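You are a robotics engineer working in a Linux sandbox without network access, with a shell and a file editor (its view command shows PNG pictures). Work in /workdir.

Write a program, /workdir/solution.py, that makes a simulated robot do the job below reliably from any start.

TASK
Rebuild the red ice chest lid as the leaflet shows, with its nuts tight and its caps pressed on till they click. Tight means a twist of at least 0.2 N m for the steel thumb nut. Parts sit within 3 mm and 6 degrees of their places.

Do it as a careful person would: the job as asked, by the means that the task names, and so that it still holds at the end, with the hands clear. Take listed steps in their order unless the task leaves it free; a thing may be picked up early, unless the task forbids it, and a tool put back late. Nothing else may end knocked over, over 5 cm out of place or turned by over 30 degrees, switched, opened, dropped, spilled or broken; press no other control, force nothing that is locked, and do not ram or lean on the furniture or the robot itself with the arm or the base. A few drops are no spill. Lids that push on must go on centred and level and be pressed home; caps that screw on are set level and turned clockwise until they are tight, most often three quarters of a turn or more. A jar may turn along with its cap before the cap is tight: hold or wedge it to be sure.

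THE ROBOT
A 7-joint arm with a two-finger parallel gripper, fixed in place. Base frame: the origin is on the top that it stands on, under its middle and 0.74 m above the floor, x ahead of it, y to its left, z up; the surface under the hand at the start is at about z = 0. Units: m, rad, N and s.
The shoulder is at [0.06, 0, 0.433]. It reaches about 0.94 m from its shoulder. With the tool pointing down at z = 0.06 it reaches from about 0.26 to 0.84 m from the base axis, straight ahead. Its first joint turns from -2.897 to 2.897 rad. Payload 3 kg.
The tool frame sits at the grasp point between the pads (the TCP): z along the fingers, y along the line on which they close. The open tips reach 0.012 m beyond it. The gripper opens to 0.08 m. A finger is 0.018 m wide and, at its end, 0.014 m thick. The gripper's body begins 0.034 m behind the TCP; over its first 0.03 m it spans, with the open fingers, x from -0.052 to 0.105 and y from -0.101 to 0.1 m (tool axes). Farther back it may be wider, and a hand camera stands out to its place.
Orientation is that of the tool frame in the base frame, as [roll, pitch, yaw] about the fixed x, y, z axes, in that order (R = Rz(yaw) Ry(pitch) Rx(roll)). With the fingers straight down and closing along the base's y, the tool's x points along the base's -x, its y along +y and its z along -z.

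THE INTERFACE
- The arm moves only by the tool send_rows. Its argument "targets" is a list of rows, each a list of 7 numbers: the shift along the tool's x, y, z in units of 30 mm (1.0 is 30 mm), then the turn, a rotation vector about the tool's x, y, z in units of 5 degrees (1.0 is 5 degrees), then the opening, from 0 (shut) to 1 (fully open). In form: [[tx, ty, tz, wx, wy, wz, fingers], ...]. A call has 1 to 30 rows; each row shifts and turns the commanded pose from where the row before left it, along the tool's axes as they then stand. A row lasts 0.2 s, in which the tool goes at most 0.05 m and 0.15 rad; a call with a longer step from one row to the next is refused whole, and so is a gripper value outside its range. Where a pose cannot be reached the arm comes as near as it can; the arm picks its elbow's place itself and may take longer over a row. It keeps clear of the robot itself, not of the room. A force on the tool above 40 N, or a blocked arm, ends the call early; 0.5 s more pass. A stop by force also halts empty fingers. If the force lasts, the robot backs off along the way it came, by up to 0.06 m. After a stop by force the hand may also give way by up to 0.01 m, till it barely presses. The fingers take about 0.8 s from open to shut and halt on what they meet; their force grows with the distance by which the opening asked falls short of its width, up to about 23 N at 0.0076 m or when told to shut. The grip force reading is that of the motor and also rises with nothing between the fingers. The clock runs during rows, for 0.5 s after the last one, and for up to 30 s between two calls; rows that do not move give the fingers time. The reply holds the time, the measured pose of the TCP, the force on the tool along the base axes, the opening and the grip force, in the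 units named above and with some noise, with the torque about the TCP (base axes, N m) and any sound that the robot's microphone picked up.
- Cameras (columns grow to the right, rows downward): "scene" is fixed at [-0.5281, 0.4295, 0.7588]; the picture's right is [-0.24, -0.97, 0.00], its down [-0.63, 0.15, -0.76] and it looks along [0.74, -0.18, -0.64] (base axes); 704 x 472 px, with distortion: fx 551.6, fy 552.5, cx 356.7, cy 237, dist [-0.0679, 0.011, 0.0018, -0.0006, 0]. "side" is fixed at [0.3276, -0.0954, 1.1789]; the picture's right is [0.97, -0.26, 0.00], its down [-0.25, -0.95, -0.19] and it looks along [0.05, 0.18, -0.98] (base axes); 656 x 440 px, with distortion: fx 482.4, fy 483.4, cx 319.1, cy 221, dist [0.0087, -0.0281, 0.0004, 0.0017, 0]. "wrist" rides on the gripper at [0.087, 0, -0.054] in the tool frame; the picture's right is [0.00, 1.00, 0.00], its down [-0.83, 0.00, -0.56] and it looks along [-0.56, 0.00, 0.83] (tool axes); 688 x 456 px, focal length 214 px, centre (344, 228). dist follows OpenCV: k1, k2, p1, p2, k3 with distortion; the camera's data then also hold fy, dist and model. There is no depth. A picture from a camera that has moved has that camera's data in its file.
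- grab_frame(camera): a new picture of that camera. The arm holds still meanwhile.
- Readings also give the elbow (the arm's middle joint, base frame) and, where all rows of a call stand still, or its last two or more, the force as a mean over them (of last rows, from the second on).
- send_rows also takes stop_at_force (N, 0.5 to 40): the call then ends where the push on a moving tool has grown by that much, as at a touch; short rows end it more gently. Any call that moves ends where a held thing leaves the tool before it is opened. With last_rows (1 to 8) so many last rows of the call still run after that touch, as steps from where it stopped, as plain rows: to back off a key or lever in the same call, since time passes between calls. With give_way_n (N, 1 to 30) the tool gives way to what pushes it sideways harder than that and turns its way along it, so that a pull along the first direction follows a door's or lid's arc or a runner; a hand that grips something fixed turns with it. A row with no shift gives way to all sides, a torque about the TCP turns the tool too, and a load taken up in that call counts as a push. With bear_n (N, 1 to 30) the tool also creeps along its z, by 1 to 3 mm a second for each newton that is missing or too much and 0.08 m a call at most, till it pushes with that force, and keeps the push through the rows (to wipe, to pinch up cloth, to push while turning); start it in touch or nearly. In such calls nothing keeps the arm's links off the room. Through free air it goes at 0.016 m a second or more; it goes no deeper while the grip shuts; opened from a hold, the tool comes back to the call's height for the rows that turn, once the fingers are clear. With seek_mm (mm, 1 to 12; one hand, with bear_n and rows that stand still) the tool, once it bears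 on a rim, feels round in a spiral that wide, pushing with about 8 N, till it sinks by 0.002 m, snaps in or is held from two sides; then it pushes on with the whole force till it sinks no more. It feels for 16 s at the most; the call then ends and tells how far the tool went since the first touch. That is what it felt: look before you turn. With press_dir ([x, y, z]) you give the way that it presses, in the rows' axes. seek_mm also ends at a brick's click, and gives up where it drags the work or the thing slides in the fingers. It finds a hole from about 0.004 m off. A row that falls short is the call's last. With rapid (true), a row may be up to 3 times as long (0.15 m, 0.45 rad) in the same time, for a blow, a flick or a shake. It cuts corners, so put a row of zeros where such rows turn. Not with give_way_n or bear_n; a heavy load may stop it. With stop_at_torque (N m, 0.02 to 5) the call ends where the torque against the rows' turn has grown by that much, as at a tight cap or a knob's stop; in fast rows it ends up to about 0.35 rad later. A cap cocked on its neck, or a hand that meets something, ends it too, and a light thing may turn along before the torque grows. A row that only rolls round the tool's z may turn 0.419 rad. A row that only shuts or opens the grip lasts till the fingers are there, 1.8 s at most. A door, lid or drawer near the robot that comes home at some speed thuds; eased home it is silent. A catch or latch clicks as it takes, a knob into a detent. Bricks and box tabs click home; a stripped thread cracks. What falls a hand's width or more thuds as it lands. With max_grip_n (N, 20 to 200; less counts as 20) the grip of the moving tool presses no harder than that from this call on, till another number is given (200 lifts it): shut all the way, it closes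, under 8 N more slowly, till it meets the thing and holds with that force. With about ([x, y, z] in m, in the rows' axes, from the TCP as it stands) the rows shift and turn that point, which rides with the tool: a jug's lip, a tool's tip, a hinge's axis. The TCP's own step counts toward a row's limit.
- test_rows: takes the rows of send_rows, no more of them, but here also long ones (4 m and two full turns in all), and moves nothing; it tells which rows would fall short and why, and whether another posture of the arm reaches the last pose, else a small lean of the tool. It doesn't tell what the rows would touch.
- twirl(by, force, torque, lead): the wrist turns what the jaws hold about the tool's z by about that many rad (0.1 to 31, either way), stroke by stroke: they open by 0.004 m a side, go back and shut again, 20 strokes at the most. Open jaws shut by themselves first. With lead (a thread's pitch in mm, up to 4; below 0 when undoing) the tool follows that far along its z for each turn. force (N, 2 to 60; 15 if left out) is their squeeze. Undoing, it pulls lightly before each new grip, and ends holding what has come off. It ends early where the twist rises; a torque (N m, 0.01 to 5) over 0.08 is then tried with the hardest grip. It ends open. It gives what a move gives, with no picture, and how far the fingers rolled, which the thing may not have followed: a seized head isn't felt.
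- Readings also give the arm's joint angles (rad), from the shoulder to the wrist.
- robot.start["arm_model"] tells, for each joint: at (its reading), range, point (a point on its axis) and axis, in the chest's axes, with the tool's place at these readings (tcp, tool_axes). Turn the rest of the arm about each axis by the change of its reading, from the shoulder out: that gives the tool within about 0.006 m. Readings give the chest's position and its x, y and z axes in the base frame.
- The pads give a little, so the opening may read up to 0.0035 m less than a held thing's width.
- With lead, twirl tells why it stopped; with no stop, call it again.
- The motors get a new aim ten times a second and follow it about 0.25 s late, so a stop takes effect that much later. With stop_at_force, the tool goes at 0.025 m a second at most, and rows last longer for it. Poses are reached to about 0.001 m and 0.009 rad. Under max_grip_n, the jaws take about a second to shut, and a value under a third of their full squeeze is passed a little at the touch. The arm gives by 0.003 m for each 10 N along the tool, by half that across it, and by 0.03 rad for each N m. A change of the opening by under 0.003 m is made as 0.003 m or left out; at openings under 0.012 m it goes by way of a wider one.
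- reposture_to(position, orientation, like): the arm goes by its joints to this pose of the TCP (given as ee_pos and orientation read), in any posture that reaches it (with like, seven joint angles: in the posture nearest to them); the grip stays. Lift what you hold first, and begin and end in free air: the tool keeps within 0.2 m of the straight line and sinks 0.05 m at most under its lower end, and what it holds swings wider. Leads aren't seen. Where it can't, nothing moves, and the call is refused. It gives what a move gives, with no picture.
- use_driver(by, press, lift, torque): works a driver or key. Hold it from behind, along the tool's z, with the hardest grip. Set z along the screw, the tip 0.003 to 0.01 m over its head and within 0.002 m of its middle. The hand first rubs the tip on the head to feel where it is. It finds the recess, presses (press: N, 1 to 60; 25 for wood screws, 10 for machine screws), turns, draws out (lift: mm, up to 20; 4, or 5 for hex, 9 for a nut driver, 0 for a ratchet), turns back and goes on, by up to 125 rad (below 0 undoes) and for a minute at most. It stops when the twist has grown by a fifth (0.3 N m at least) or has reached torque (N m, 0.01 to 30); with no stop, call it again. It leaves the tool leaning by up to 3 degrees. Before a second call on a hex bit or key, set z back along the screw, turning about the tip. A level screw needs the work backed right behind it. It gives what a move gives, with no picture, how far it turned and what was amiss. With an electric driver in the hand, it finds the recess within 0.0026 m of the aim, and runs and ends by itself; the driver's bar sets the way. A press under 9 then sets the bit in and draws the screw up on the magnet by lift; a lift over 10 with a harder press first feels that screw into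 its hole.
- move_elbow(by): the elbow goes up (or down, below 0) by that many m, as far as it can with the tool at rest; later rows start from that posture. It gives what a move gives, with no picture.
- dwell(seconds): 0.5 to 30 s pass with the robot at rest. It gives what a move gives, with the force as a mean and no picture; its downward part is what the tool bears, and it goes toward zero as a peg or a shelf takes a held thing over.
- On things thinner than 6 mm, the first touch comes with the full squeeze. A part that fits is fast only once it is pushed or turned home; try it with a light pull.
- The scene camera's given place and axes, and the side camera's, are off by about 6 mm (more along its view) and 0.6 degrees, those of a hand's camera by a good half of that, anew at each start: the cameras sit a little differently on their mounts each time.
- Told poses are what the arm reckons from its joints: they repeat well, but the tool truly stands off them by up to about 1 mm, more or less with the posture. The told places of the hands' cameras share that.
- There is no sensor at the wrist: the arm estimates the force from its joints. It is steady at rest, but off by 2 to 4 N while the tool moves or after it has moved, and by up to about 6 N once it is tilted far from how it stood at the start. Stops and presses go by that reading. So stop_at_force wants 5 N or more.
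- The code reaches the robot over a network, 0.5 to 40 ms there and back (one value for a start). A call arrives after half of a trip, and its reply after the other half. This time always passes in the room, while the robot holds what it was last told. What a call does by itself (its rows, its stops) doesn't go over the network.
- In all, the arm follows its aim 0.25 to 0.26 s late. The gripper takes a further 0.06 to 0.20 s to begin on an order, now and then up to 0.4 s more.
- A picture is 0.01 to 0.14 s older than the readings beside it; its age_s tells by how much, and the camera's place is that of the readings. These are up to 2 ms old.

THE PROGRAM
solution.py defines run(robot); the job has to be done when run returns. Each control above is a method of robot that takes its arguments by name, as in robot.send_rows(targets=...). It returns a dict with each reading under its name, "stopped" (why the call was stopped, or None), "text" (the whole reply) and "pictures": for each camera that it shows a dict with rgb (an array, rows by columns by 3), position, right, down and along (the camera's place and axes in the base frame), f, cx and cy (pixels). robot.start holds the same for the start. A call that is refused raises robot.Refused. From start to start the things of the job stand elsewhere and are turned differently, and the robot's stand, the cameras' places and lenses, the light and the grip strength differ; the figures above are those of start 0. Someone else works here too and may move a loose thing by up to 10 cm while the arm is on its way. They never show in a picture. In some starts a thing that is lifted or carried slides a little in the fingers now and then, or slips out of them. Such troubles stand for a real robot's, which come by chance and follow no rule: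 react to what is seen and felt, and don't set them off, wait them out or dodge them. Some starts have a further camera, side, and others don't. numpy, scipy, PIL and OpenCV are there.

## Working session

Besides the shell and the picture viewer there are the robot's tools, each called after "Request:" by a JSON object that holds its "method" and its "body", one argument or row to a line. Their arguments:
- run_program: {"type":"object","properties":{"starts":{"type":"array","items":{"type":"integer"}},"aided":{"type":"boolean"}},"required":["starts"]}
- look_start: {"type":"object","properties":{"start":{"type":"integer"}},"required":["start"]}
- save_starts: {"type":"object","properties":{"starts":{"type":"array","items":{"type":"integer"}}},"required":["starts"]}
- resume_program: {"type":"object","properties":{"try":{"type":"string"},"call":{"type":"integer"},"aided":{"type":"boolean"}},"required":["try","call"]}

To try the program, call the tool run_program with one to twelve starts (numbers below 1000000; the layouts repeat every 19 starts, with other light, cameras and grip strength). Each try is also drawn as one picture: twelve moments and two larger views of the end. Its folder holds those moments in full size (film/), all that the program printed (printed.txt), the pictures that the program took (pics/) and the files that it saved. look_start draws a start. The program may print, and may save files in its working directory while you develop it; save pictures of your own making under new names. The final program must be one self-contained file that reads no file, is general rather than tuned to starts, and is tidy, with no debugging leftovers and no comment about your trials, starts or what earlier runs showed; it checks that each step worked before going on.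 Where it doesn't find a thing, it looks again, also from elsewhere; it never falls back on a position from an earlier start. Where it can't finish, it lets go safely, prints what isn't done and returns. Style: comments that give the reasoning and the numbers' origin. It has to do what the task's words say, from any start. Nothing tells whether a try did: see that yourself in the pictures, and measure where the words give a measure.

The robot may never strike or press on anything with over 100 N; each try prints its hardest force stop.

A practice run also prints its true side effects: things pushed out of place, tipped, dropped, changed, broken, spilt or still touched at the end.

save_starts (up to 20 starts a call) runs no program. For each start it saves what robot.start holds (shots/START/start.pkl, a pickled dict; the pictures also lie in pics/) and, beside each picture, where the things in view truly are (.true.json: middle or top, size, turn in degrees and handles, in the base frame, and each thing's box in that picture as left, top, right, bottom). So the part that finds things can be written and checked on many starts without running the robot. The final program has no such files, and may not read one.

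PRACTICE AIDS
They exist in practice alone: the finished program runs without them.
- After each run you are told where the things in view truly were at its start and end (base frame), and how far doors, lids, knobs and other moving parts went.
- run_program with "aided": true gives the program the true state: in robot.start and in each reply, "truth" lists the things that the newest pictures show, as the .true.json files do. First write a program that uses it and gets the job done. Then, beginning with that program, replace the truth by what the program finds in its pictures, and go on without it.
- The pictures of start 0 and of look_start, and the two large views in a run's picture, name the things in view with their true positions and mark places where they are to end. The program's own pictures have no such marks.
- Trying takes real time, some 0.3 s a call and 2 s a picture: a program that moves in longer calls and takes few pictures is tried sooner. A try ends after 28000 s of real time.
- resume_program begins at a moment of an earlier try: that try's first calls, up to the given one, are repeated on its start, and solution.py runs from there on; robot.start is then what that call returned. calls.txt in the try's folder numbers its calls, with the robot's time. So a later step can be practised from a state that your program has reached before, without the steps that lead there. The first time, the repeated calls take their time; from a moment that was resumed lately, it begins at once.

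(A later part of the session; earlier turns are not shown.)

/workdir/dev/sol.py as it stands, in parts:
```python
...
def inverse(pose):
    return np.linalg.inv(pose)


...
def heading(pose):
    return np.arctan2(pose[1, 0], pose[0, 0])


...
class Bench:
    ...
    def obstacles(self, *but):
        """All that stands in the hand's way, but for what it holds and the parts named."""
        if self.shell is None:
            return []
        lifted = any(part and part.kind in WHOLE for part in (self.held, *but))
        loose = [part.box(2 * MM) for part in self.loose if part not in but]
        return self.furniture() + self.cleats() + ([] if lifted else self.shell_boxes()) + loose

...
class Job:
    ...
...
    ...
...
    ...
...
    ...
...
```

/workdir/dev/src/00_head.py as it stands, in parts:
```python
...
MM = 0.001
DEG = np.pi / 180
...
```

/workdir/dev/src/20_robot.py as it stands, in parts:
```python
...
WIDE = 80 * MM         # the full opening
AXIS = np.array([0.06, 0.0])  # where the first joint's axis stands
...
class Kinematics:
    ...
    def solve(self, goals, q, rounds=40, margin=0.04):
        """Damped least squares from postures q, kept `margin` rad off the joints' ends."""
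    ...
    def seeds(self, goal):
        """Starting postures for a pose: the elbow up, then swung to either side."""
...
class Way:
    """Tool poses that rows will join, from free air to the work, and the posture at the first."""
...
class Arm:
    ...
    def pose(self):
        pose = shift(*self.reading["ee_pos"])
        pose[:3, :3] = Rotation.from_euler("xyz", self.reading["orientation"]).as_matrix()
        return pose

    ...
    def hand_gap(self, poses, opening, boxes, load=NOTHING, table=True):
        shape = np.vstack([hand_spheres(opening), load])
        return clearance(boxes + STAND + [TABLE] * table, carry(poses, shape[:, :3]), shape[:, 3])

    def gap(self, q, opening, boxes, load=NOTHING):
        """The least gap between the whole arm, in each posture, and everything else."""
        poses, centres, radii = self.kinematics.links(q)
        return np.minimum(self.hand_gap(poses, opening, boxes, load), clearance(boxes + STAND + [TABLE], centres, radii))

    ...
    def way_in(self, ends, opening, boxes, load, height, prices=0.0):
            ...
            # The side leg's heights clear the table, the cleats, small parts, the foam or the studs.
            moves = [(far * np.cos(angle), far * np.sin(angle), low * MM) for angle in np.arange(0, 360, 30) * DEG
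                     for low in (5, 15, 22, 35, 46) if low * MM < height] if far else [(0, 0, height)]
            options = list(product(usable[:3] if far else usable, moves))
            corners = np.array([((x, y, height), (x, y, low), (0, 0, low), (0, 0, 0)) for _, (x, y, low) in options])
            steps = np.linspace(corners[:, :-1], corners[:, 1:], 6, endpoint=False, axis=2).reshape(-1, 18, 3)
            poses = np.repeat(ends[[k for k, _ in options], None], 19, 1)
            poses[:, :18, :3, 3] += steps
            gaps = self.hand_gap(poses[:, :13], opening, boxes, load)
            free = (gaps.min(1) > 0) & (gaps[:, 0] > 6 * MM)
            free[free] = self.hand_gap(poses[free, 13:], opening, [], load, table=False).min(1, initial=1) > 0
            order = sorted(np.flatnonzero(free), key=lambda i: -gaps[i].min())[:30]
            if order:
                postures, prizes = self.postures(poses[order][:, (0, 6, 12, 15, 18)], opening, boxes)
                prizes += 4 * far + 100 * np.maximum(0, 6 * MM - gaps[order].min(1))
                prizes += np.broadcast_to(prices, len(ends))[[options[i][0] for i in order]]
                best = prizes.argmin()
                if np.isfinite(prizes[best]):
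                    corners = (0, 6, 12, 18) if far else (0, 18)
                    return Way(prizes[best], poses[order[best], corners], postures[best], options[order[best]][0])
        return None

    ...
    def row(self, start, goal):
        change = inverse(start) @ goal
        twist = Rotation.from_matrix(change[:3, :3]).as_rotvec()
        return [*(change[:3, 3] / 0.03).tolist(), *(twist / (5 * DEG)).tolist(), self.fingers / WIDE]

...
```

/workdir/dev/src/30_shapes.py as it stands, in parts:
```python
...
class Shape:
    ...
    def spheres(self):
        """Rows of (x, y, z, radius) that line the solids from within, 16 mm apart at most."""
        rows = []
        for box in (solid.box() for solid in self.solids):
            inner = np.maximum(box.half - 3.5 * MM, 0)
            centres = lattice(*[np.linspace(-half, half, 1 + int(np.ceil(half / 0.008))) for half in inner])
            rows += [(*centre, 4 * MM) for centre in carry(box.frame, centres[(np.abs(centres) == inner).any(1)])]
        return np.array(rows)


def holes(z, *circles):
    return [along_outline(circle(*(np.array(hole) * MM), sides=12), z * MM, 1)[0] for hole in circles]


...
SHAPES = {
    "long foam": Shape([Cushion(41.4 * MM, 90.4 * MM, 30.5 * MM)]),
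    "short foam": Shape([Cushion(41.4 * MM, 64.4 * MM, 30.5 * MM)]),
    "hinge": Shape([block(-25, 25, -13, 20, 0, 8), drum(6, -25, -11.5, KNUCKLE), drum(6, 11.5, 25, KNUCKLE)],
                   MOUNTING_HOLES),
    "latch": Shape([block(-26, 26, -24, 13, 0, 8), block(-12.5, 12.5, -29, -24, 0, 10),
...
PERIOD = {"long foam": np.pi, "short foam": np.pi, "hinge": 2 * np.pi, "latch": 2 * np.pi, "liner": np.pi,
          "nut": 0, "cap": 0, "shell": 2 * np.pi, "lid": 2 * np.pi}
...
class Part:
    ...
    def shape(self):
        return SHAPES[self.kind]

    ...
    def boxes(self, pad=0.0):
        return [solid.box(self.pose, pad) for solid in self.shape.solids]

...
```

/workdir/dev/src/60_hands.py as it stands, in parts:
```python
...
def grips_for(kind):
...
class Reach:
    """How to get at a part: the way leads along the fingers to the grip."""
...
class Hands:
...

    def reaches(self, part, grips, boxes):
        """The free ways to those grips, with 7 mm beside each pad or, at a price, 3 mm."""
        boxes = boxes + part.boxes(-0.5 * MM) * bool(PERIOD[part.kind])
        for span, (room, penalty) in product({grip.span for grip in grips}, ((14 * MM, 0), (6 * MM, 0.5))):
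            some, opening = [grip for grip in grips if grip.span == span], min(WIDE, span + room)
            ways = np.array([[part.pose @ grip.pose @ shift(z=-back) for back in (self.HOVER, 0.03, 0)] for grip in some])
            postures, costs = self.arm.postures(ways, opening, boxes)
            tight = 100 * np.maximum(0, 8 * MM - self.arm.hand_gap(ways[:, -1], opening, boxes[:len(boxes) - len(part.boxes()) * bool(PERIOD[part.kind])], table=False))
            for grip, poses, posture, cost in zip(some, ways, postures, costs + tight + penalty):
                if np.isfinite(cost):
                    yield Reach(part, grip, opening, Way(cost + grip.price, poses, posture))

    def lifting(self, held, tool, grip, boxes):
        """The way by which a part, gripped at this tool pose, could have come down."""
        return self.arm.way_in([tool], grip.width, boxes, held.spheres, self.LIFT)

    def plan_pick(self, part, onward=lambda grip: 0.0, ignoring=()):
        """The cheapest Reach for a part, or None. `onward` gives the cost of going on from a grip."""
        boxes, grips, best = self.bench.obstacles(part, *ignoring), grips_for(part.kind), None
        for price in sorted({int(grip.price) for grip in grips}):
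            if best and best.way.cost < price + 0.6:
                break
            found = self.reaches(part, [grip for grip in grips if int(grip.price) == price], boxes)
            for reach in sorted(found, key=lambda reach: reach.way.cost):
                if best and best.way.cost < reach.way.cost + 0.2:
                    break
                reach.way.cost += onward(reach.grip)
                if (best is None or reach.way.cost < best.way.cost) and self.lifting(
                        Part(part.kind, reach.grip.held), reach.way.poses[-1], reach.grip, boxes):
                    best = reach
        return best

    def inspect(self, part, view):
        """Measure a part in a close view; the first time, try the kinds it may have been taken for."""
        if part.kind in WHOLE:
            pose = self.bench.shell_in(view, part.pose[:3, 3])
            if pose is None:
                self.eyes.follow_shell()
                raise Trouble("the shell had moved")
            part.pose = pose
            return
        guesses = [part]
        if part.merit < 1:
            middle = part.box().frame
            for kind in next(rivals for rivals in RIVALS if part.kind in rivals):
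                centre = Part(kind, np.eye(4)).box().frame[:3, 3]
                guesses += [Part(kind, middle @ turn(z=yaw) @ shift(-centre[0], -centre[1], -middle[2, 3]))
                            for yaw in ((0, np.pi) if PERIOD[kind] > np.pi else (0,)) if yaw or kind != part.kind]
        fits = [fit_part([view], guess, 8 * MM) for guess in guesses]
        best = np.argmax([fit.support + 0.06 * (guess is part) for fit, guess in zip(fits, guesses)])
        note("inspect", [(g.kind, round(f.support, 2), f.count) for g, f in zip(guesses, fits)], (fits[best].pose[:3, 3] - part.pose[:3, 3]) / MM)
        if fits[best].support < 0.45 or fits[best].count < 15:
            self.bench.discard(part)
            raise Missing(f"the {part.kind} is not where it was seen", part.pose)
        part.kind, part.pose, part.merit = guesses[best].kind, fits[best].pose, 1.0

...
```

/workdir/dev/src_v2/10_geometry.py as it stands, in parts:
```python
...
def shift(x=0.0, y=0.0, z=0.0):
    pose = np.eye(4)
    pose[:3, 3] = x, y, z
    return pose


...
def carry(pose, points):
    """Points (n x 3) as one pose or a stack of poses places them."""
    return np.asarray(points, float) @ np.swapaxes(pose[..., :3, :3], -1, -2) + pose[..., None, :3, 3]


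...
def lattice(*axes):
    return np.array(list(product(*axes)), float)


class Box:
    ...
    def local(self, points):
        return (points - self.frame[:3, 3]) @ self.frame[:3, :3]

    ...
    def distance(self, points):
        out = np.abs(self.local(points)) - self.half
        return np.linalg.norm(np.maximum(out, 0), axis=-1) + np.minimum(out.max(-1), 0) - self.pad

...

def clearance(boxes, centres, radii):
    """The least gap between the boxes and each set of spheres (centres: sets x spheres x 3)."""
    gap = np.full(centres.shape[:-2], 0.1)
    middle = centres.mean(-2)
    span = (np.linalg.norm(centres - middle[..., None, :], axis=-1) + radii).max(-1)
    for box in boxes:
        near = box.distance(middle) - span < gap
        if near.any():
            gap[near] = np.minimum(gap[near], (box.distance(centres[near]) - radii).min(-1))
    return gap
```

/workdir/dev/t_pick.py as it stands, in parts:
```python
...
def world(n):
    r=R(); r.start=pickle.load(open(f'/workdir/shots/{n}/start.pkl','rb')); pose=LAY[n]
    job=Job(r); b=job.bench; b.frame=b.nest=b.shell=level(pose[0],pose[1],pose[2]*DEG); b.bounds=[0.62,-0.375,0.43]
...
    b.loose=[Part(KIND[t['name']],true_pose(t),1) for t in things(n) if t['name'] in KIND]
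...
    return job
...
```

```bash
            arm.vain.append(goal)
            raise Missing(f"the fingers did not get down to the {kind}", part.pose)
        if self.has_moved(part):
            self.back_out()
            return False
        self.shut(kind)
        if not self.feels(kind, grip):
            width = arm.opening
            arm.set_fingers(reach.opening)
            raise Missing(f"the fingers closed to {width / MM:.0f} mm on the {kind}", part.pose)
        self.bench.loose = [other for other in self.bench.loose if other is not part]
        self.grip, self.origin = grip, part.pose
        self.hold(Part(kind, in_hand(part.pose, arm.pose, grip), 1.0))
        if way := self.lifting(self.bench.held, arm.aim, grip, boxes):
            self.way_out = list(way.poses[-2::-1])
        self.carefully(self.back_out())
        return True

    def take(self, plan):
        """Pick what `plan()` gives, again if a close look changes the plan. Gives whether there was one."""
        for _ in range(6):
            reach = plan()
            if reach is None or self.pick(reach):
                return reach is not None
        raise Trouble("a part would not lie still")

    # -- setting down --

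    def plan_place(self, places, held, grip, prices=0.0):
        """The cheapest Way that sets the held part down in one of the poses, or None."""
        return self.arm.way_in([place @ inverse(held.pose) for place in places], min(WIDE, grip.width + 6 * MM),
                               self.bench.obstacles(held), held.spheres, self.LIFT, prices)

    def bring(self, way):
        """Carry the held part along a way until it is over the end."""
        self.arm.travel(way.poses[0], way.posture)
        self.way_out = list(way.poses[-2::-1])
        self.carefully(self.arm.move(*way.poses[1:-1], step=0.02))

    def let_go(self):
        self.arm.set_fingers(self.grip.width + 6 * MM)
        self.hold(None)

    def free_places(self, kind, yaws, boxes, margin):
        """Poses in which a part would lie on bare table, `margin` off the boxes."""
        body = SHAPES[kind].spheres
        body = body[body[:, 2] < 6 * MM]
        places = np.array([level(*spot[:2], heading(self.bench.frame) + yaw)
                           for spot, yaw in product(self.eyes.table_points(0.03), yaws)])
        places = places[self.bench.bareness(carry(places, body[:, :3])) > 0.6]
        return places[clearance(boxes + STAND, carry(places, body[:, :3]), body[:, 3]) > margin]

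    def put_aside(self, onward=lambda grip: 0.0):
        """Set the held part down on a free spot near by, from which it can be taken in a good grip."""
        arm, bench, held = self.arm, self.bench, self.bench.held
        yaws = np.arange(0, 360, 30) * DEG
        places = self.free_places(held.kind, yaws if PERIOD[held.kind] else (0,), bench.obstacles() + bench.reserved, 0.015)
        spots = places[:, :3, 3]
        cramped = np.min([box.distance(spots + (0, 0, 0.08)) for box in bench.furniture() + STAND], 0)
        crowded = np.min([box.distance(spots) for box in bench.obstacles()], 0) - held.shape.radius
        price = (np.linalg.norm(spots[:, :2] - arm.pose[:2, 3], axis=1) + 10 * np.maximum(0, 0.03 - crowded)
                 + 10 * np.maximum(0, 0.125 - cramped)
                 + 10 * np.maximum(0, np.abs(np.linalg.norm(spots[:, :2] - AXIS, axis=1) - 0.48) - 0.18))
        # Each spot is tried in all its free turns; the place that the part came from comes last.
        choices = [places[(spots == spot).all(1)] for spot in dict.fromkeys(map(tuple, spots[np.argsort(price)]))][:12]
        for choice in choices + [[self.origin]]:
            if not PERIOD[held.kind]:
                choice = [choice[0] @ turn(z=yaw) for yaw in yaws]
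            way = self.plan_place(choice, held, self.grip)
            if way is None:
                continue
            part = Part(held.kind, choice[way.choice], 1.0)
            reach = self.plan_pick(part, onward)
            if apart(part.pose, self.origin) < MM or (reach and reach.way.cost < self.REGRIP):
                self.bring(way)
                self.carefully(arm.move(shift(z=8 * MM) @ way.poses[-1]))
                for _ in range(2):   # the first stop may be a false one
                    if arm.pose[2, 3] > way.poses[-1][2, 3] + 2 * MM:
                        arm.move(shift(z=-1 * MM) @ way.poses[-1], step=0.003, stop_at_force=self.TOUCH)
                        self.carefully()
                self.let_go()
                bench.leave(part)
                self.back_out()
                return
        raise Trouble(f"there is no free spot for the {held.kind}")

    def clear(self, area, parts):
        """Move parts out of an area, and keep it free from then on."""
        self.bench.reserved.append(area)
        for part in parts:
            if self.take(lambda: self.plan_pick(part)):
                self.put_aside()


E
cat > dev/src/70_job.py <<'E'
# ---------------------------------------------------------------------------
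# The leaflet's steps.
# ---------------------------------------------------------------------------

PLATE_TOP = DECK + 8 * MM    # of a hinge leaf or the latch catch on the deck
FLANGE_TOP = DECK + 4 * MM   # of the liner's ends
PITCH = 1 * MM               # of the studs' thread
THREAD = 5.7 * MM            # a nut that rests on its stud has this far to go

# The leaflet's order, with each part's seat in the shell's frame.
STEPS = ([Part("long foam" if length > 0.08 else "short foam", shift(x, 0, POCKET_FLOOR)) for x, length in POCKETS]
         + [Part(kind, shift(*stud, DECK)) for kind, stud in zip(("hinge", "hinge", "latch"), STUDS)]
         + [Part("nut", shift(*stud, PLATE_TOP)) for stud in STUDS]
         + [Part("liner", shift(z=DECK))]
         + [Part("cap", shift(*post, FLANGE_TOP)) for post in POSTS])


@dataclass
class Fit:
    """How a kind of part goes into its seat. Heights are in mm above the seat."""
    touch: float     # it first meets its pocket, stud or posts here,
    short: float     # is let go here,
    entered: float   # or here at the highest;
    face: float      # then the fingertips press on a face this high,
    fingers: float   # this far apart,
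    force: float     # with this force (N)


FOAM_FIT, PLATE_FIT = Fit(18, 3.5, 9, 30.5, 20, 6), Fit(17, 0, 4, 8, 12, 8)
FITS = {"long foam": FOAM_FIT, "short foam": FOAM_FIT, "hinge": PLATE_FIT, "latch": PLATE_FIT,
        "nut": Fit(9, THREAD / MM, 8, 18, 12, 6), "liner": Fit(17, 0, 12, 31, 0, 10), "cap": Fit(13, 3, 8, 17, 0, 25),
        "shell": Fit(12, 0, 8, 26, 0, 8), "lid": Fit(12, 0, 8, 57, 0, 8)}


class Job:
    def __init__(self, robot):
        self.bench = Bench()
        self.arm = Arm(robot, self.bench.obstacles)
        self.eyes = Eyes(self.arm, self.bench)
        self.hands = Hands(self.arm, self.bench, self.eyes)

    # -- planning --

    def placed(self, seat):
        """The part in its seat, in the base frame. Seats of the whole shell are given in that frame."""
        return seat if seat.kind in WHOLE else seat.within(self.bench.shell)

    def plan_mount(self, seat, held_pose, grip):
        """The cheapest Way that brings a part, held like this, to where it is let go; or None."""
        pose, prices = self.placed(seat).pose @ shift(z=FITS[seat.kind].short * MM), 0.0
        places = [pose @ turn(z=yaw) for yaw in np.arange(0, 2 * np.pi - 0.01, PERIOD[seat.kind] or 15 * DEG)]
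        if seat.kind == "nut":   # only an upright hand with 40 degrees of room can turn it
            if held_pose[2, 2] > -0.99:
                return None
            boxes, opening = self.bench.obstacles(), grip.width + 8 * MM
            postures, costs = self.arm.postures([[place @ inverse(held_pose)] for place in places], opening, boxes)
            rooms = [sum(self.arm.rolling_room(q, opening, boxes)) if np.isfinite(cost) else 0
                     for q, cost in zip(postures, costs)]
            prices = np.array([8 / min(room, 29) if room >= 4 else np.inf for room in rooms])
        return self.hands.plan_place(places, Part(seat.kind, held_pose), grip, prices)

    def onward(self, seat):
        """For Hands.plan_pick: what it costs to get to a seat with a part in a grip."""
        known = {}

        def cost(grip):
            key = tuple((grip.held if PERIOD[seat.kind] else grip.held[:, 2:]).round(3).ravel())
            if key not in known:
                way = self.plan_mount(seat, grip.held, grip)
                known[key] = way.cost if way else Hands.REGRIP
            return known[key]
        return cost

    def hardship(self, shell):
        """The cost of the worst seat, were the shell in this pose."""
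        bench, worst = self.bench, 0.0
        before = bench.shell, bench.mounted, bench.loose
        try:
            for count, seat in enumerate(STEPS):
                bench.shell, bench.mounted, bench.loose = shell, STEPS[:count], []
                onward, best = self.onward(seat), Hands.REGRIP
                for grip in sorted(grips_for(seat.kind), key=lambda grip: grip.price):
                    if best > max(worst, grip.price + 0.5) and grip.price < 3:
                        best = min(best, grip.price + onward(grip))
                note("hardship", seat.kind, round(best, 1))
                worst = max(worst, best)
                if worst >= Hands.REGRIP:
                    break
        finally:
            bench.shell, bench.mounted, bench.loose = before
        return worst

    def choose_site(self):
        """A place for the shell where the hand gets at every seat, with the fewest parts in the way."""
        bench = self.bench
        places = self.hands.free_places("shell", np.arange(0, 360, 45) * DEG, bench.obstacles(*bench.loose), 0.02)
        work = carry(places, np.c_[np.vstack([STUDS, POSTS]), np.full(7, 0.1)])
        cramped = np.min([box.distance(work) for box in bench.furniture() + STAND], (0, 2))
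        stretch = np.abs(np.linalg.norm(work[..., :2] - AXIS, axis=-1) - 0.5).max(1)
        spots = np.array([part.pose[:3, 3] for part in bench.loose])
        sizes = np.array([part.shape.radius for part in bench.loose])
        areas = [Part("lid", place).box(0.015) for place in places]
        blocking = np.array([area.distance(spots) < sizes for area in areas])
        price = (blocking @ (1 + 20 * sizes) + 60 * np.maximum(0, 0.125 - cramped) + 60 * np.maximum(0, stretch - 0.18)
                 + np.linalg.norm(places[:, :2, 3] - bench.nest[:2, 3], axis=1))
        for k in np.argsort(price)[:20]:
            out, back, site = Part("shell", places[k]), Part("lid", bench.nest), Part("lid", places[k])
            blockers = [part for part, blocks in zip(bench.loose, blocking[k]) if blocks]
            loose, bench.loose = bench.loose, [part for part in bench.loose if part not in blockers]
            reaches = [self.hands.plan_pick(Part("shell", bench.nest), self.onward(out)),
                       self.hands.plan_pick(site, self.onward(back))]
            bench.loose = loose
            note("site", (inverse(bench.frame) @ places[k])[:2, 3], heading(inverse(bench.frame) @ places[k]) / DEG, price[k], len(blockers), [r and r.way.cost for r in reaches])
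            if all(reach and reach.way.cost < 2 * Hands.REGRIP and self.onward(seat)(reach.grip) < Hands.REGRIP
                   for reach, seat in zip(reaches, (out, back))) and self.hardship(places[k]) < 4:
                return out, areas[k], blockers
        raise Trouble("there is no place where the arm can work on the shell")

    # -- fetching --

    def candidates(self, kind):
        """The likeliest parts of a kind; failing those, unchecked ones that may have been taken amiss."""
        bench = self.bench
        if kind in WHOLE:
            return [Part(kind, bench.shell, 1.0)]
        parts = sorted([part for part in bench.loose if part.kind == kind], key=lambda part: -part.merit)
        parts = parts[:NEEDED[kind] - sum(part.kind == kind for part in bench.mounted)]
        rivals = next(rivals for rivals in RIVALS if kind in rivals)
        return parts or [part for part in bench.loose if part.kind in rivals and part.merit < 1]

    def plan_fetch(self, seat, onward):
        """The cheapest Reach for a part that suits the seat, once whatever blocks it is out of the way."""
        hands, bench = self.hands, self.bench
        while parts := self.candidates(seat.kind):
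            reaches = [reach for part in parts
                       if (reach := hands.plan_pick(part, onward if part.kind == seat.kind else lambda grip: 0.0))]
            reach = min(reaches, key=lambda reach: reach.way.cost, default=None)
            if reach and reach.part.kind == seat.kind:
                return reach
            if reach:
                self.arm.travel(reach.way.poses[0], reach.way.posture)
                hands.inspect(reach.part, self.eyes.snap())
                continue
            reach = next(filter(None, (hands.plan_pick(part, onward, bench.loose) for part in parts)), None)
            blockers = [part for part in bench.loose if reach and part is not reach.part
                        and self.arm.hand_gap(reach.way.poses, reach.opening, [part.box(3 * MM)]).min() < 0
                        and hands.plan_pick(part)]
            if not blockers:
                raise Missing(f"no {seat.kind} can be reached", parts[0].pose)
            hands.clear(reach.part.box(0.08), blockers)
        raise Missing(f"no {seat.kind} is known")

    def fetch(self, seat):
        """Get a part into the hand; gives the Way to its seat."""
        hands = self.hands
        for _ in range(3):
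            onward = self.onward(seat)
            hands.take(lambda: self.plan_fetch(seat, onward))
            if way := self.plan_mount(seat, self.bench.held.pose, hands.grip):
                return way
            hands.put_aside(onward)
        raise Trouble(f"the {seat.kind}'s seat is out of reach")

    # -- mounting --

    def line_up(self, seat, way):
        """Bring the held part over its seat. Gives the tool's pose in which it is to be let go."""
        bench = self.bench
        for _ in range(2):
            self.hands.bring(way)
            if seat.kind in WHOLE:
                return way.poses[-1], np.eye(4)
            shell = bench.shell_in(self.eyes.snap(), self.placed(seat).pose[:3, 3])
            if shell is not None:
                change = shell @ inverse(bench.shell)
                return change @ way.poses[-1], change
            self.hands.carefully(self.hands.back_out())
            before = bench.shell
            self.eyes.follow_shell()
            way = self.plan_mount(seat, bench.held.pose, self.hands.grip)
            if way is None:
                raise Trouble(f"the {seat.kind}'s seat is out of reach")
        self.hands.bring(way)
        return way.poses[-1], np.eye(4)

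    def insert(self, kind, goal):
        """Lower the held part into its seat; if it catches, push harder and then feel for the way in."""
        arm, hands, fit = self.arm, self.hands, FITS[kind]

        def height():
            hands.carefully()
            note("down", (arm.pose[:3, 3] - goal[:3, 3]) / MM)
            return (arm.pose[2, 3] - goal[2, 3]) / MM

        above = min((fit.touch - fit.short + 4) * MM, arm.aim[2, 3] - goal[2, 3])
        hands.carefully(arm.move(shift(z=above) @ goal, step=0.015))
        end = goal if kind == "cap" or "foam" in kind else shift(z=-1.5 * MM) @ goal
        arm.move(end, step=0.003, stop_at_force=Hands.TOUCH)
        if height() > 1.5:
            arm.move(shift(z=2 * MM) @ arm.aim)
            arm.move(end, step=0.003, stop_at_force=10)
        for radius in (3, 6):
            if height() > 2:
                arm.call("send_rows", targets=[[0] * 6 + [arm.fingers / WIDE]] * 5, bear_n=10, seek_mm=radius,
                         press_dir=(-arm.pose[2, :3]).tolist())
                arm.aim = arm.pose
        if not -6 < height() < fit.entered - fit.short:
            raise Trouble(f"the {kind} did not go into its seat")

    def press(self, part, force):
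        """Press on a part with the fingertips; gives how far it stands above its seat, in mm."""
        arm, fit = self.arm, FITS[part.kind]
        top = carry(part.pose, [(0, 0, fit.face * MM)])[0]
        lowest = carry(arm.aim, [(-FINGER * np.clip(arm.aim[2, 0] / 0.1, -1, 1), 0, TIP)])[0]
        clear = shift(z=top[2] + (fit.entered + 3) * MM - lowest[2]) @ arm.aim
        # As near the middle of the face as the robot's stand allows.
        starts = np.array([shift(*(top - lowest)[:2] * share) @ clear for share in (1, 0.75, 0.5, 0.25, 0)])
        start = starts[np.argmax(np.append(arm.hand_gap(starts[:-1], fit.fingers * MM, []) > 0, True))]
        arm.move(clear)
        arm.set_fingers(fit.fingers * MM)
        arm.move(start)
        goal = shift(z=-(fit.entered + 3) * MM) @ start
        # The arm gives by 0.3 mm for each newton, so the rows have to aim that much deeper.
        for _ in range(2):
            arm.move(shift(z=-(0.4 * force - 0.4) * MM) @ goal, step=0.002, stop_at_force=force)
            height = (arm.pose[2, 3] - goal[2, 3]) / MM
            note("pressed", (arm.pose[:3, 3] - goal[:3, 3]) / MM)
            if height < 1.8:
                break
            force *= 1.4
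        arm.move(clear)
        return height

    def turning_room(self, opening):
        """How far the hand can roll back and forth round a nut, 290 degrees in all at most."""
        arm, step, ends = self.arm, 10 * DEG, []
        for way, count in zip((-1, 1), arm.rolling_room(arm.joints, opening, self.bench.obstacles())):
            low, high = 0, count + 1   # the robot knows best where its own body stops it
            while high - low > 1:
                middle = count if high > count else (low + high) // 2
                low, high = (middle, high) if arm.can_roll(way * middle * step) else (low, middle)
            ends.append(way * low * step)
        excess = max(0, ends[1] - ends[0] - 290 * DEG)
        return ends[0] + excess / 2, ends[1] - excess / 2

    def screw_down(self, goal):
        """Turn the nut stroke by stroke until the twist at the wrist shows that it is tight."""
        arm, hands = self.arm, self.hands
        opening, start = hands.grip.width + 8 * MM, arm.aim
        back, forth = self.turning_room(opening)
        note("room", back / DEG, forth / DEG)
        if forth - back < 25 * DEG:
            arm.vain.append(goal)
            raise Trouble("the hand has no room to turn the nut")
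        hands.hold(None)
        angle, turns, firm = 0.0, 0.0, []

        def roll_to(target, sink=0.0, **options):
            nonlocal angle
            stopped = arm.roll(target - angle, sink, **options)
            if stopped:   # rows turn one way only, so the angle lies between the two ends
                low = min(angle, target) - 0.3
                target = low + (heading(inverse(start) @ arm.aim) - low) % (2 * np.pi)
            angle = target
            return stopped

        # The thread catches within a turn, and the fingers slip a little. The joints' friction can
        # pass for a twist in one stroke, but hardly in two out of three.
        for least in THREAD / PITCH + np.array([1.6, 3, 5]):
            for _ in range(120):
                arm.set_fingers(opening)
                roll_to(back, arm.aim[2, 3] - goal[2, 3] + min(turns * PITCH, THREAD - 1 * MM))
                hands.shut("nut")
                if not hands.feels("nut", hands.grip):
                    raise Missing("the nut came off its stud", arm.pose)
                before = angle
                firm.append(bool(roll_to(forth, stop_at_torque=0.3)))
                turns += (angle - before) / (2 * np.pi)
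                if turns > least + 1 or (turns > least and sum(firm[-3:]) >= 2):
                    break
            arm.set_fingers(opening)
            roll_to((back + forth) / 2)
            arm.call("twirl", by=min(0.5, (forth - back) / 2), force=25, torque=0.22, lead=PITCH / MM)
            arm.aim, arm.fingers = arm.pose, arm.opening
            angle += wrap(heading(inverse(start) @ arm.aim) - angle)
            note("turns", turns, firm)
            if arm.told("rose to the torque"):
                break
        else:
            say("a nut did not show its twist")
        arm.set_fingers(opening)
        roll_to(0.0)

    def is_seated(self, seat, views):
        """Whether the pictures show the part in its seat, to the task's 3 mm and 6 degrees."""
        bench, part = self.bench, self.placed(seat)
        deck = Box(SHELL_SIZE * (-1, -1, 0), SHELL_SIZE - (0, 0, 1 * MM), bench.shell)
        fit = fit_part(views, part, 4 * MM, [deck])
        change = inverse(part.pose) @ fit.pose
        note("verify", seat.kind, round(fit.support, 2), fit.count, change[:2, 3] / MM, heading(change) / DEG)
        return fit.support > 0.45 and fit.count > 15 and apart(fit.pose, part.pose) < 3 * MM and abs(heading(change)) < 6 * DEG

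    def install(self, seat, way):
        arm, hands, bench = self.arm, self.hands, self.bench
        goal, change = self.line_up(seat, way)
        self.insert(seat.kind, goal)
        part = self.placed(seat).within(change)
        part.pose[:2, 3] += (arm.pose[:2, 3] - goal[:2, 3]) * (apart(arm.pose, goal) > 1.5 * MM)
        if seat.kind == "nut":
            self.screw_down(goal)
        else:
            hands.let_go()
        if seat.kind in WHOLE:
            bench.shell = seat.pose
        snaps = arm.snaps
        height = self.press(part, FITS[seat.kind].force)
        arm.set_fingers(hands.grip.width + 6 * MM)
        hands.back_out()
        if abs(height) > 3 and arm.snaps == snaps:
            raise Missing(f"the {seat.kind} stands {height:.0f} mm off its seat", part.pose)
        if seat.kind in WHOLE:
            self.eyes.follow_shell()
            return
        bench.mounted.append(seat)
        if seat.kind == "nut" or not self.is_seated(seat, [self.eyes.snap()]):
            views = self.eyes.follow_shell()
            if not self.is_seated(seat, views):
                pose = self.placed(seat).pose
                if not self.is_seated(seat, self.eyes.look_round(pose[:3, 3], pose[None, :3, 3], (0.12, 0.12))):
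                    bench.mounted.remove(seat)
                    raise Missing(f"the {seat.kind} does not show in its seat", pose)

    def recover(self, trouble, seat):
        """Get the hand free and empty, and look for whatever has gone astray."""
        arm, hands, bench = self.arm, self.hands, self.bench
        lost = trouble.place if isinstance(trouble, Missing) else None
        if bench.held and not hands.feels(bench.held.kind, hands.grip):
            lost = arm.pose @ bench.held.pose
            hands.hold(None)
        hands.back_out()
        if bench.held:
            hands.carefully()
            hands.put_aside(self.onward(seat) if bench.held.kind == seat.kind else lambda grip: 0.0)
        elif seat.kind in WHOLE:
            arm.set_fingers(WIDE)
            if lost is not None:
                bench.shell = level(*lost[:2, 3], heading(lost))
            self.eyes.follow_shell()
        elif lost is not None:
            arm.set_fingers(WIDE)
            self.eyes.search(lost[:3, 3])
        elif isinstance(trouble, Missing):
            arm.set_fingers(WIDE)
            self.eyes.survey([])

    def persist(self, seat, step):
        """Do a step for a seat, and after any trouble tidy up and try again."""
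        trouble = None
        for _ in range(10):
            try:
                if trouble:
                    self.recover(trouble, seat)
                return step()
            except Trouble as caught:
                trouble = caught
                say(f"{trouble}; trying again")
        raise trouble

    def mount(self, seat):
        note("=====", seat.kind)
        self.persist(seat, lambda: self.install(seat, self.fetch(seat)))

    def rebuild(self):
        bench = self.bench
        self.eyes.find_shell()
        self.eyes.survey(self.eyes.views)
        bench.reserved.append(Part("lid", bench.nest).box(0.02))
        cramped = self.hardship(bench.nest) >= Hands.REGRIP
        if cramped:
            site, area, blockers = self.choose_site()
            self.persist(STEPS[0], lambda: self.hands.clear(area, [
                part for part in bench.loose if area.distance(part.pose[:3, 3]) < part.shape.radius]))
            self.mount(site)
        for seat in STEPS:
            self.mount(seat)
        if cramped:
            self.mount(Part("lid", bench.nest))


E
sed -i 's/from functools import cached_property/from functools import cache, cached_property/; s/from dataclasses import dataclass, field/from dataclasses import dataclass/' dev/src/00_head.py
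sed -i 's/Box(-box.half, box.half, box.frame, box.pad + 0.012) for box in self.bench.obstacles()/Box(-box.half, box.half, box.frame, box.pad + 0.012) for box in self.bench.obstacles()/' dev/src/50_bench.py
sed -i 's/SHAPES\[kind\].box(np.eye(4))/Part(kind,np.eye(4)).box()/' dev/data.py
cat > dev/t_pick.py <<'E'
from t_lay import *
import sol
class R:
    class Refused(Exception): pass
LEAF={0:(-0.015,0.329,0),1:(0.006,0.338,0),3:(-0.003,0.336,0),4:(0.01,0.336,0),6:(-0.067,0.316,3),9:(-0.042,0.317,0),10:(0.01,0.333,-1),17:(-0.022,0.334,0),18:(-0.005,0.331,0)}
def world(n):
    r=R(); r.start=pickle.load(open(f'/workdir/shots/{n}/start.pkl','rb')); pose=LAY[n]
    job=Job(r); b=job.bench; b.frame=b.nest=b.shell=level(pose[0],pose[1],pose[2]*DEG); b.bounds=[0.62,-0.375,0.43]
    x,y,a=LEAF.get(n,(0,0.332,0)); b.leaflet=b.frame@level(x,y,a*DEG)@shift(y=-0.0965)
    b.loose=[Part(KIND[t['name']],true_pose(t),1) for t in things(n) if t['name'] in KIND]
    X,Y=np.meshgrid(b.LINE,b.LINE); b.wood=(X<0.62)&(X>-0.8)&(Y>-0.375)&(Y<0.43)
    return job
def desc(r):
    g=r.grip; T=g.pose; a=T[:3,:3].T@g.axis
    return f"{r.part.kind} r={np.linalg.norm(r.part.pose[:2,3]-AXIS):.2f} cost={r.way.cost:.1f} price={g.price:.1f} lean={np.degrees(np.arccos(-T[2,2])):.0f} span={g.span*1e3:.0f}/{g.width*1e3:.0f} q3={r.way.posture[2]:.1f} q5={r.way.posture[4]:.1f} q6={r.way.posture[5]:.1f}"
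if __name__=='__main__':
  for n in map(int,sys.argv[1:]):
    job=world(n); b=job.bench; out=[]; t0=time.time()
    h=job.hardship(b.nest); out.append(f"hardship {h:.1f} {time.time()-t0:.0f}s")
    if h>=Hands.REGRIP:
        sol.note=lambda *w: out.append(' '.join(map(str,w))) if w[0]=='site' else None
        try:
            site,area,blockers=job.choose_site(); b.shell=site.pose; out.append(f"site {time.time()-t0:.0f}s {[p.kind for p in blockers]}")
        except Trouble as e: out.append(str(e))
        sol.note=lambda *w: None
    for seat in STEPS:
        t0=time.time(); onward=job.onward(seat)
        parts=[p for p in b.loose if p.kind==seat.kind]
        plans=[pl for p in parts if (pl:=job.hands.plan_pick(p,onward))]
        if not plans:
            p=parts[0]; pl=job.hands.plan_pick(p,onward,b.loose)
            out.append(f"!!{seat.kind}@{(inverse(b.frame)@p.pose)[:2,3].round(3)} r={np.linalg.norm(p.pose[:2,3]-AXIS):.2f} ignoring: {pl and desc(pl)}"); b.loose.remove(p)
        else:
            pl=min(plans,key=lambda i:i.way.cost); b.loose.remove(pl.part)
            if pl.way.cost>3 or time.time()-t0>10: out.append(desc(pl)+f" {time.time()-t0:.0f}s")
        b.mounted.append(seat)
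    print(n,*out,sep='\n     ',flush=True)
E
bash dev/build.sh && cd dev && (OMP_NUM_THREADS=1 timeout 550 python3 t_pick.py 8 0 1 2 4 > /tmp/p1.txt 2>&1 & OMP_NUM_THREADS=1 timeout 550 python3 t_pick.py 3 5 6 7 > /tmp/p2.txt 2>&1; wait; cat /tmp/p1.txt /tmp/p2.txt)
```

```text
8
     hardship 0.9 9s
0
     hardship 2.5 22s
     long foam r=0.45 cost=3.3 price=2.2 lean=10 span=46/41 q3=0.1 q5=0.0 q6=-0.1 4s
     long foam r=0.53 cost=3.6 price=2.7 lean=20 span=51/41 q3=0.3 q5=0.0 q6=-0.2 1s
     liner r=0.36 cost=1.8 price=0.0 lean=0 span=17/17 q3=0.2 q5=-1.1 q6=0.1 94s
1
     hardship 0.5 6s
     long foam r=0.59 cost=3.7 price=2.7 lean=20 span=51/41 q3=-0.4 q5=-0.2 q6=0.1 0s
     nut r=0.20 cost=5.0 price=3.2 lean=0 span=64/24 q3=-0.2 q5=2.3 q6=0.1 3s
     nut r=0.13 cost=10.4 price=2.1 lean=43 span=24/24 q3=-0.1 q5=-0.2 q6=0.6 1s
2
     hardship 0.8 6s
     !!hinge@[0.29 0.36] r=0.84 ignoring: None
4
     hardship 0.5 5s
     nut r=0.15 cost=10.3 price=2.1 lean=43 span=24/24 q3=-0.0 q5=-0.0 q6=0.7 1s
```

```bash
cd /workdir && cat > dev/ed.py <<'E'
def sub(path, old, new, count=1):
    path='/workdir/dev/src/'+path if not path.startswith('/') else path
    s=open(path).read()
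    assert s.count(old)>=1, (path, old)
    open(path,'w').write(s.replace(old,new,count))
def between(path, a, b, new):
    path='/workdir/dev/src/'+path
    s=open(path).read(); i=s.index(a); j=s.index(b,i) if b else len(s)
    open(path,'w').write(s[:i]+new+s[j:])
E
cd dev && python3 - <<'P'
from ed import *
between('10_geometry.py','def clearance(',None,'''def clearance(boxes, centres, radii, far=0.025):
    """The least gap, up to `far`, between the boxes and each set of spheres (centres: sets x spheres x 3).

    To save time the spheres are bunched by the dozen, and bunches that lie far off are skipped.
    """
    bunches = np.minimum(np.arange(-(-len(radii) // 12) * 12), len(radii) - 1).reshape(-1, 12)
    centres = centres[..., bunches, :]
    radii, middles = np.broadcast_to(radii[bunches], centres.shape[:-1]), centres.mean(-2)
    spans = (np.linalg.norm(centres - middles[..., None, :], axis=-1) + radii).max(-1)
    gaps = np.full(spans.shape, far)
    if gaps.size:
        heart = middles.reshape(-1, 3).mean(0)
        extent = (np.linalg.norm(middles - heart, axis=-1) + spans).max()
        for box in [box for box in boxes if box.distance(heart) < extent + far]:
            near = box.distance(middles) - spans < gaps
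            gaps[near] = np.minimum(gaps[near], (box.distance(centres[near]) - radii[near]).min(-1))
    return gaps.min(-1)

''')
sub('10_geometry.py','''        out = np.abs(self.local(points)) - self.half
        return np.linalg.norm(np.maximum(out, 0), axis=-1) + np.minimum(out.max(-1), 0) - self.pad''','''        x, y, z = np.moveaxis(np.abs(self.local(points)) - self.half, -1, 0)
        outside = np.sqrt(np.maximum(x, 0) ** 2 + np.maximum(y, 0) ** 2 + np.maximum(z, 0) ** 2)
        return outside + np.minimum(np.maximum(np.maximum(x, y), z), 0) - self.pad''')
between('30_shapes.py','''        """Rows of (x, y, z, radius) that line''','\n\ndef holes','''        """Rows of (x, y, z, radius) that line the underside and each solid's edges, 16 mm apart at most."""
        rows = []
        for box in (solid.box() for solid in self.solids):
            inner = np.maximum(box.half - 3.5 * MM, 0)
            centres = lattice(*[np.linspace(-half, half, 1 + int(np.ceil(half / 0.008))) for half in inner])
            on_edge, centres = (np.abs(centres) == inner).sum(1) > 1, carry(box.frame, centres)
            rows += [(*centre, 4 * MM) for centre in centres[on_edge | (centres[:, 2] < 5 * MM)]]
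        return np.array(sorted(rows, key=lambda row: (row[0] // 0.04, row[1])))
''')
between('20_robot.py','''            gaps = self.hand_gap(poses[:, :13]''','''            if order:''','''            gaps = self.hand_gap(poses[:, 0], opening, boxes, load) - 6 * MM
            for k in (12, 6, 9, 3, 11, 10, 8, 7, 5, 4) if far else ():
                gaps[gaps > 0] = np.minimum(gaps[gaps > 0], self.hand_gap(poses[gaps > 0, k], opening, boxes, load))
            free = gaps > 0
            free[free] = self.hand_gap(poses[free, 13:], opening, [], load, table=False).min(1, initial=1) > 0
            order = sorted(np.flatnonzero(free), key=lambda i: -gaps[i])[:30]
''')
sub('20_robot.py','6 * MM - gaps[order].min(1))','4 * MM - gaps[order])')
between('60_hands.py','    def reaches(','    def lifting','''    def reaches(self, part, grips, boxes):
        """The free ways to those grips, with 7 mm beside each pad or, at a price, 3 mm."""
        own = part.boxes(-0.5 * MM) if PERIOD[part.kind] else []
        for span, (room, penalty) in product({grip.span for grip in grips}, ((14 * MM, 0), (6 * MM, 0.5))):
            some, opening = [grip for grip in grips if grip.span == span], min(WIDE, span + room)
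            ways = np.array([[part.pose @ grip.pose @ shift(z=-back) for back in (self.HOVER, 0.03, 0)] for grip in some])
            postures, costs = self.arm.postures(ways, opening, boxes + own)
            costs += penalty + 100 * np.maximum(0, 8 * MM - self.arm.hand_gap(ways[:, -1], opening, boxes, table=False))
            for grip, poses, posture, cost in zip(some, ways, postures, costs):
                if np.isfinite(cost):
                    yield Reach(part, grip, opening, Way(cost + grip.price, poses, posture))

''')
between('60_hands.py','        boxes, grips, best = self.bench.obstacles(part, *ignoring)','    def inspect','''        boxes, grips = self.bench.obstacles(part, *ignoring), grips_for(part.kind)
        best, enough = None, np.inf   # reaches that cost more than `enough` will hardly be better in all
        for price in sorted({int(grip.price) for grip in grips}):
            if price > enough:
                break
            found = self.reaches(part, [grip for grip in grips if int(grip.price) == price], boxes)
            for reach in sorted(found, key=lambda reach: reach.way.cost):
                if reach.way.cost > enough:
                    break
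                there, further = reach.way.cost, onward(reach.grip)
                reach.way.cost += further
                if (best is None or reach.way.cost < best.way.cost) and self.lifting(
                        Part(part.kind, reach.grip.held), reach.way.poses[-1], reach.grip, boxes):
                    best, enough = reach, there + (further if further >= self.REGRIP else further / 2)
        return best

''')
P
cd .. && bash dev/build.sh && cd dev && cat > /tmp/prof.py <<'E'
import sys; sys.path.insert(0,'/workdir/dev')
from t_pick import *
import cProfile,pstats
job=world(3); b=job.bench
sol.note=lambda *w: print(round(time.time()-t0),*w,flush=True)
print({k:len(s.spheres) for k,s in SHAPES.items()})
t0=time.time()
pr=cProfile.Profile(); pr.enable()
try:
    import signal
    def h(*a): raise KeyboardInterrupt
    signal.signal(signal.SIGALRM,h); signal.alarm(200)
    job.hardship(b.nest); job.choose_site()
except KeyboardInterrupt: pass
pr.disable(); pstats.Stats(pr).sort_stats('cumtime').print_stats(22)
E
OMP_NUM_THREADS=1 python3 /tmp/prof.py | cut -c1-160
```

```text
{'long foam': 50, 'short foam': 38, 'hinge': 40, 'latch': 36, 'nut': 20, 'liner': 315, 'leaflet': 351, 'cap': 8, 'shell': 456, 'lid': 618}
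1 hardship long foam 1.4
1 hardship short foam 1.0
1 hardship short foam 1.1
2 hardship long foam 1.5
2 hardship hinge 0.7
2 hardship hinge 0.3
3 hardship latch 8.0
12 site [ 0.45 -0.29] 90.0 2.7580752735445464 0 [None, np.float64(8.160662644151564)]
19 site [ 0.45 -0.29] -90.00000000000001 2.758075273544553 0 [None, np.float64(8.160662644151564)]
23 site [ 0.45 -0.32] 90.0 2.775090082779399 0 [None, np.float64(8.167394340959063)]
27 site [ 0.45 -0.32] -90.00000000000001 2.7750900827794056 0 [None, np.float64(8.167394340959063)]
32 site [ 0.42 -0.32] -90.00000000000001 3.320171848821799 1 [None, np.float64(8.173870894137114)]
36 site [ 0.42 -0.29] 90.0 3.475623712632576 1 [None, np.float64(8.166623228922793)]
39 site [ 0.42 -0.29] -90.00000000000001 3.6047771705127123 1 [None, np.float64(8.166623228922793)]
43 site [ 0.42 -0.32] 90.0 3.7066622927093915 1 [None, np.float64(8.173870894137114)]
48 site [ 0.45 -0.26] 90.0 3.9187408599934233 1 [None, np.float64(8.158862483287752)]
51 site [ 0.45 -0.26] -90.00000000000001 3.9187408599934304 1 [None, np.float64(8.158862483287752)]
55 site [ 0.42 -0.26] 90.0 4.246121383078819 2 [None, np.float64(8.164144473609191)]
58 site [ 0.48 -0.26] 90.0 4.56829280498657 0 [None, np.float64(8.153631241614278)]
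61 site [ 0.48 -0.26] -90.00000000000001 4.568292804986577 0 [None, np.float64(8.153631241614276)]
64 site [ 0.48 -0.29] 90.0 4.583404827810378 0 [None, np.float64(8.154844017529651)]
66 site [ 0.48 -0.29] -90.00000000000001 4.583404827810385 0 [None, np.float64(8.154844017529651)]
69 site [ 0.48 -0.32] 90.0 4.599676633995233 0 [None, np.float64(8.161122064060875)]
71 site [ 0.48 -0.32] -90.00000000000001 4.59967663399524 0 [None, np.float64(8.161122064060875)]
74 site [ 0.39 -0.32] -90.00000000000001 4.629380081764067 1 [None, np.float64(8.205563395804813)]
76 site [ 0.39 -0.29] 90.0 4.8028742754045455 1 [None, np.float64(8.248289416672275)]
79 site [ 0.39 -0.32] -135.0 4.820882531530968 0 [None, np.float64(8.323162370341633)]Traceback (most recent call last):
  File "/tmp/prof.py", line 13, in <module>
    job.hardship(b.nest); job.choose_site()
                          ~~~~~~~~~~~~~~~^^
  File "/workdir/dev/sol.py", line 1876, in choose_site
    raise Trouble("there is no place where the arm can work on the shell")
sol.Trouble: there is no place where the arm can work on the shell
```

```bash
cd /workdir/dev && cat > /tmp/dbg.py <<'E'
import sys; sys.path.insert(0,'/workdir/dev')
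from t_pick import *
for n in (2,13):
    job=world(n); b=job.bench; arm=job.arm
    p=max([p for p in b.loose if p.kind in('hinge','latch')],key=lambda p:np.linalg.norm(p.pose[:2,3]-AXIS))
    print(n,p.kind,(inverse(b.frame)@p.pose)[:2,3],heading(inverse(b.frame)@p.pose)/DEG, carry(inverse(b.frame),[(0.06,0,0)]))
    for g in grips_for(p.kind):
        T=p.pose@g.pose
        q,ok=arm.kinematics.solve(np.tile(T,(7,1,1)),arm.kinematics.seeds(T),60)
        if ok.any():
            o=min(WIDE,g.span+0.006)
            W=np.array([T@shift(z=-k) for k in (0.075,0.03,0)])
            print(f"price {g.price:.1f} w{g.width*1e3:.0f} lean {np.degrees(np.arccos(-T[2,2])):.0f}",q[ok][0],'own',arm.hand_gap(W,o,p.boxes(-0.0005),table=False)*1e3,'obs',arm.hand_gap(W,o,b.obstacles(p))*1e3,'links',arm.gap(q[ok][:1],o,b.obstacles(p))*1e3)
E
OMP_NUM_THREADS=1 python3 /tmp/dbg.py | cut -c1-200
```

```text
2 hinge [0.29 0.36] -169.99999999999997 [[-0.32 -0.22  0.  ]]
price 4.4 w50 lean 43 [ 0.01  1.64 -0.17  0.58  1.22  0.56  1.64] own [25.   13.34  4.91] obs [-25.01 -51.01 -50.78] links [-50.78]
price 5.1 w50 lean 43 [ 0.    1.59 -0.15  0.67  1.25  0.54  1.57] own [25.   15.19  4.91] obs [-18.19 -49.62 -49.39] links [-49.39]
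price 5.6 w33 lean 30 [ 0.05  1.58 -0.16  0.73 -0.04  0.34 -2.75] own [25.   18.33 -2.95] obs [-70.75 -70.4  -57.41] links [-57.41]
price 3.6 w33 lean 43 [ 0.27  1.66 -0.62  0.76 -0.1   0.29 -1.98] own [25.   13.13 -0.39] obs [-97.78 -85.23 -74.31] links [-74.31]
price 5.9 w33 lean 43 [ 0.16  1.61 -0.38  0.84  0.04  0.02 -2.61] own [25.   14.2  -2.09] obs [-86.66 -78.5  -75.68] links [-75.68]
price 5.2 w44 lean 15 [ 0.01  1.65 -0.05  0.47 -0.02  0.77  0.3 ] own [25.   23.1   7.89] obs [-53.47 -43.39 -56.13] links [-56.08]
price 5.2 w44 lean 15 [ 0.01  1.65 -0.05  0.47 -0.02  0.77 -2.85] own [25.   23.1   7.89] obs [-53.47 -55.68 -48.95] links [-49.02]
price 3.2 w44 lean 30 [ 0.18  1.5  -0.33  0.88 -0.12  0.4  -2.21] own [25.   19.69  3.45] obs [-80.65 -75.85 -61.07] links [-61.08]
price 5.6 w44 lean 30 [ 0.09  1.46 -0.17  0.97 -0.04  0.22 -2.73] own [25.   21.79  7.7 ] obs [-81.15 -70.67 -74.18] links [-74.18]
price 3.6 w44 lean 43 [ 0.36  1.57 -0.64  0.98 -0.09  0.19 -1.95] own [25.   17.91  3.45] obs [ -99.65 -102.    -84.25] links [-84.25]
price 5.9 w44 lean 43 [ 0.3   1.64 -0.59  0.69 -0.25  0.63 -1.59] own [25.   22.57  5.61] obs [-103.89 -104.4  -101.78] links [-101.78]
price 5.9 w44 lean 43 [ 0.22  1.53 -0.39  1.03  0.05 -0.07 -2.6 ] own [25.   19.5   7.59] obs [-96.67 -86.63 -90.93] links [-90.93]
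13 latch [0.43 0.11] -115.0 [[-0.32 -0.22  0.  ]]
price 1.8 w52 lean 30 [-0.2   1.65 -0.36  0.56 -0.16  0.69 -1.93] own [25.   21.83  3.5 ] obs [25.  25.   2.6] links [2.6]
price 4.1 w52 lean 30 [-0.2   1.51 -0.3   0.87 -0.1   0.36 -2.34] own [25.   21.26  5.81] obs [25.  25.   2.6] links [2.6]
price 2.1 w52 lean 43 [-0.04  1.63 -0.61  0.76 -0.22  0.51 -1.67] own [25.   18.07  3.5 ] obs [25.   24.68  2.74] links [2.74]
price 4.4 w52 lean 43 [-0.02  1.58 -0.61  0.98 -0.04  0.12 -2.1 ] own [25.   17.91  5.8 ] obs [25.   24.68  2.74] links [2.74]
price 2.5 w52 lean 30 [-0.16  1.57 -0.36  0.71 -0.17  0.62 -1.91] own [25.   21.84  3.5 ] obs [25.  25.   2.6] links [2.6]
price 4.8 w52 lean 30 [-0.18  1.48 -0.31  0.93 -0.1   0.33 -2.32] own [25.   21.31  4.14] obs [25.  25.   2.6] links [2.6]
price 2.8 w52 lean 43 [-0.01  1.6  -0.61  0.83 -0.23  0.49 -1.65] own [25.   18.41  3.5 ] obs [25.   24.68  2.74] links [2.74]
price 5.1 w52 lean 43 [ 0.    1.56 -0.61  1.02 -0.04  0.1  -2.09] own [25.   18.35  5.46] obs [25.   24.68  2.74] links [2.74]
price 5.2 w48 lean 15 [-0.41  1.59  0.08  0.58  0.04  0.73 -0.45] own [25.   20.57  5.33] obs [25.   25.    2.17] links [2.17]
price 5.2 w48 lean 15 [-0.41  1.59  0.08  0.58  0.04  0.73 -3.59] own [25.   20.57  5.33] obs [25.   25.    2.17] links [2.17]
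price 3.2 w48 lean 30 [-0.27  1.51 -0.26  0.78  1.03  0.64  1.77] own [25.   15.42  3.5 ] obs [25.  25.   2.6] links [2.6]
price 5.6 w48 lean 30 [-0.6   1.48  0.36  0.98 -0.2   0.26 -3.61] own [25.   19.45  5.91] obs [25.  25.   2.6] links [2.6]
price 3.6 w48 lean 43 [-0.35  1.47 -0.1   0.86  1.31  0.56  1.39] own [25.   12.84  3.5 ] obs [25.   24.68  2.74] links [2.74]
price 5.9 w48 lean 43 [-0.76  1.59  0.58  1.02 -0.46  0.01 -3.61] own [25.   17.46  5.97] obs [25.   24.68  2.74] links [2.74]
```

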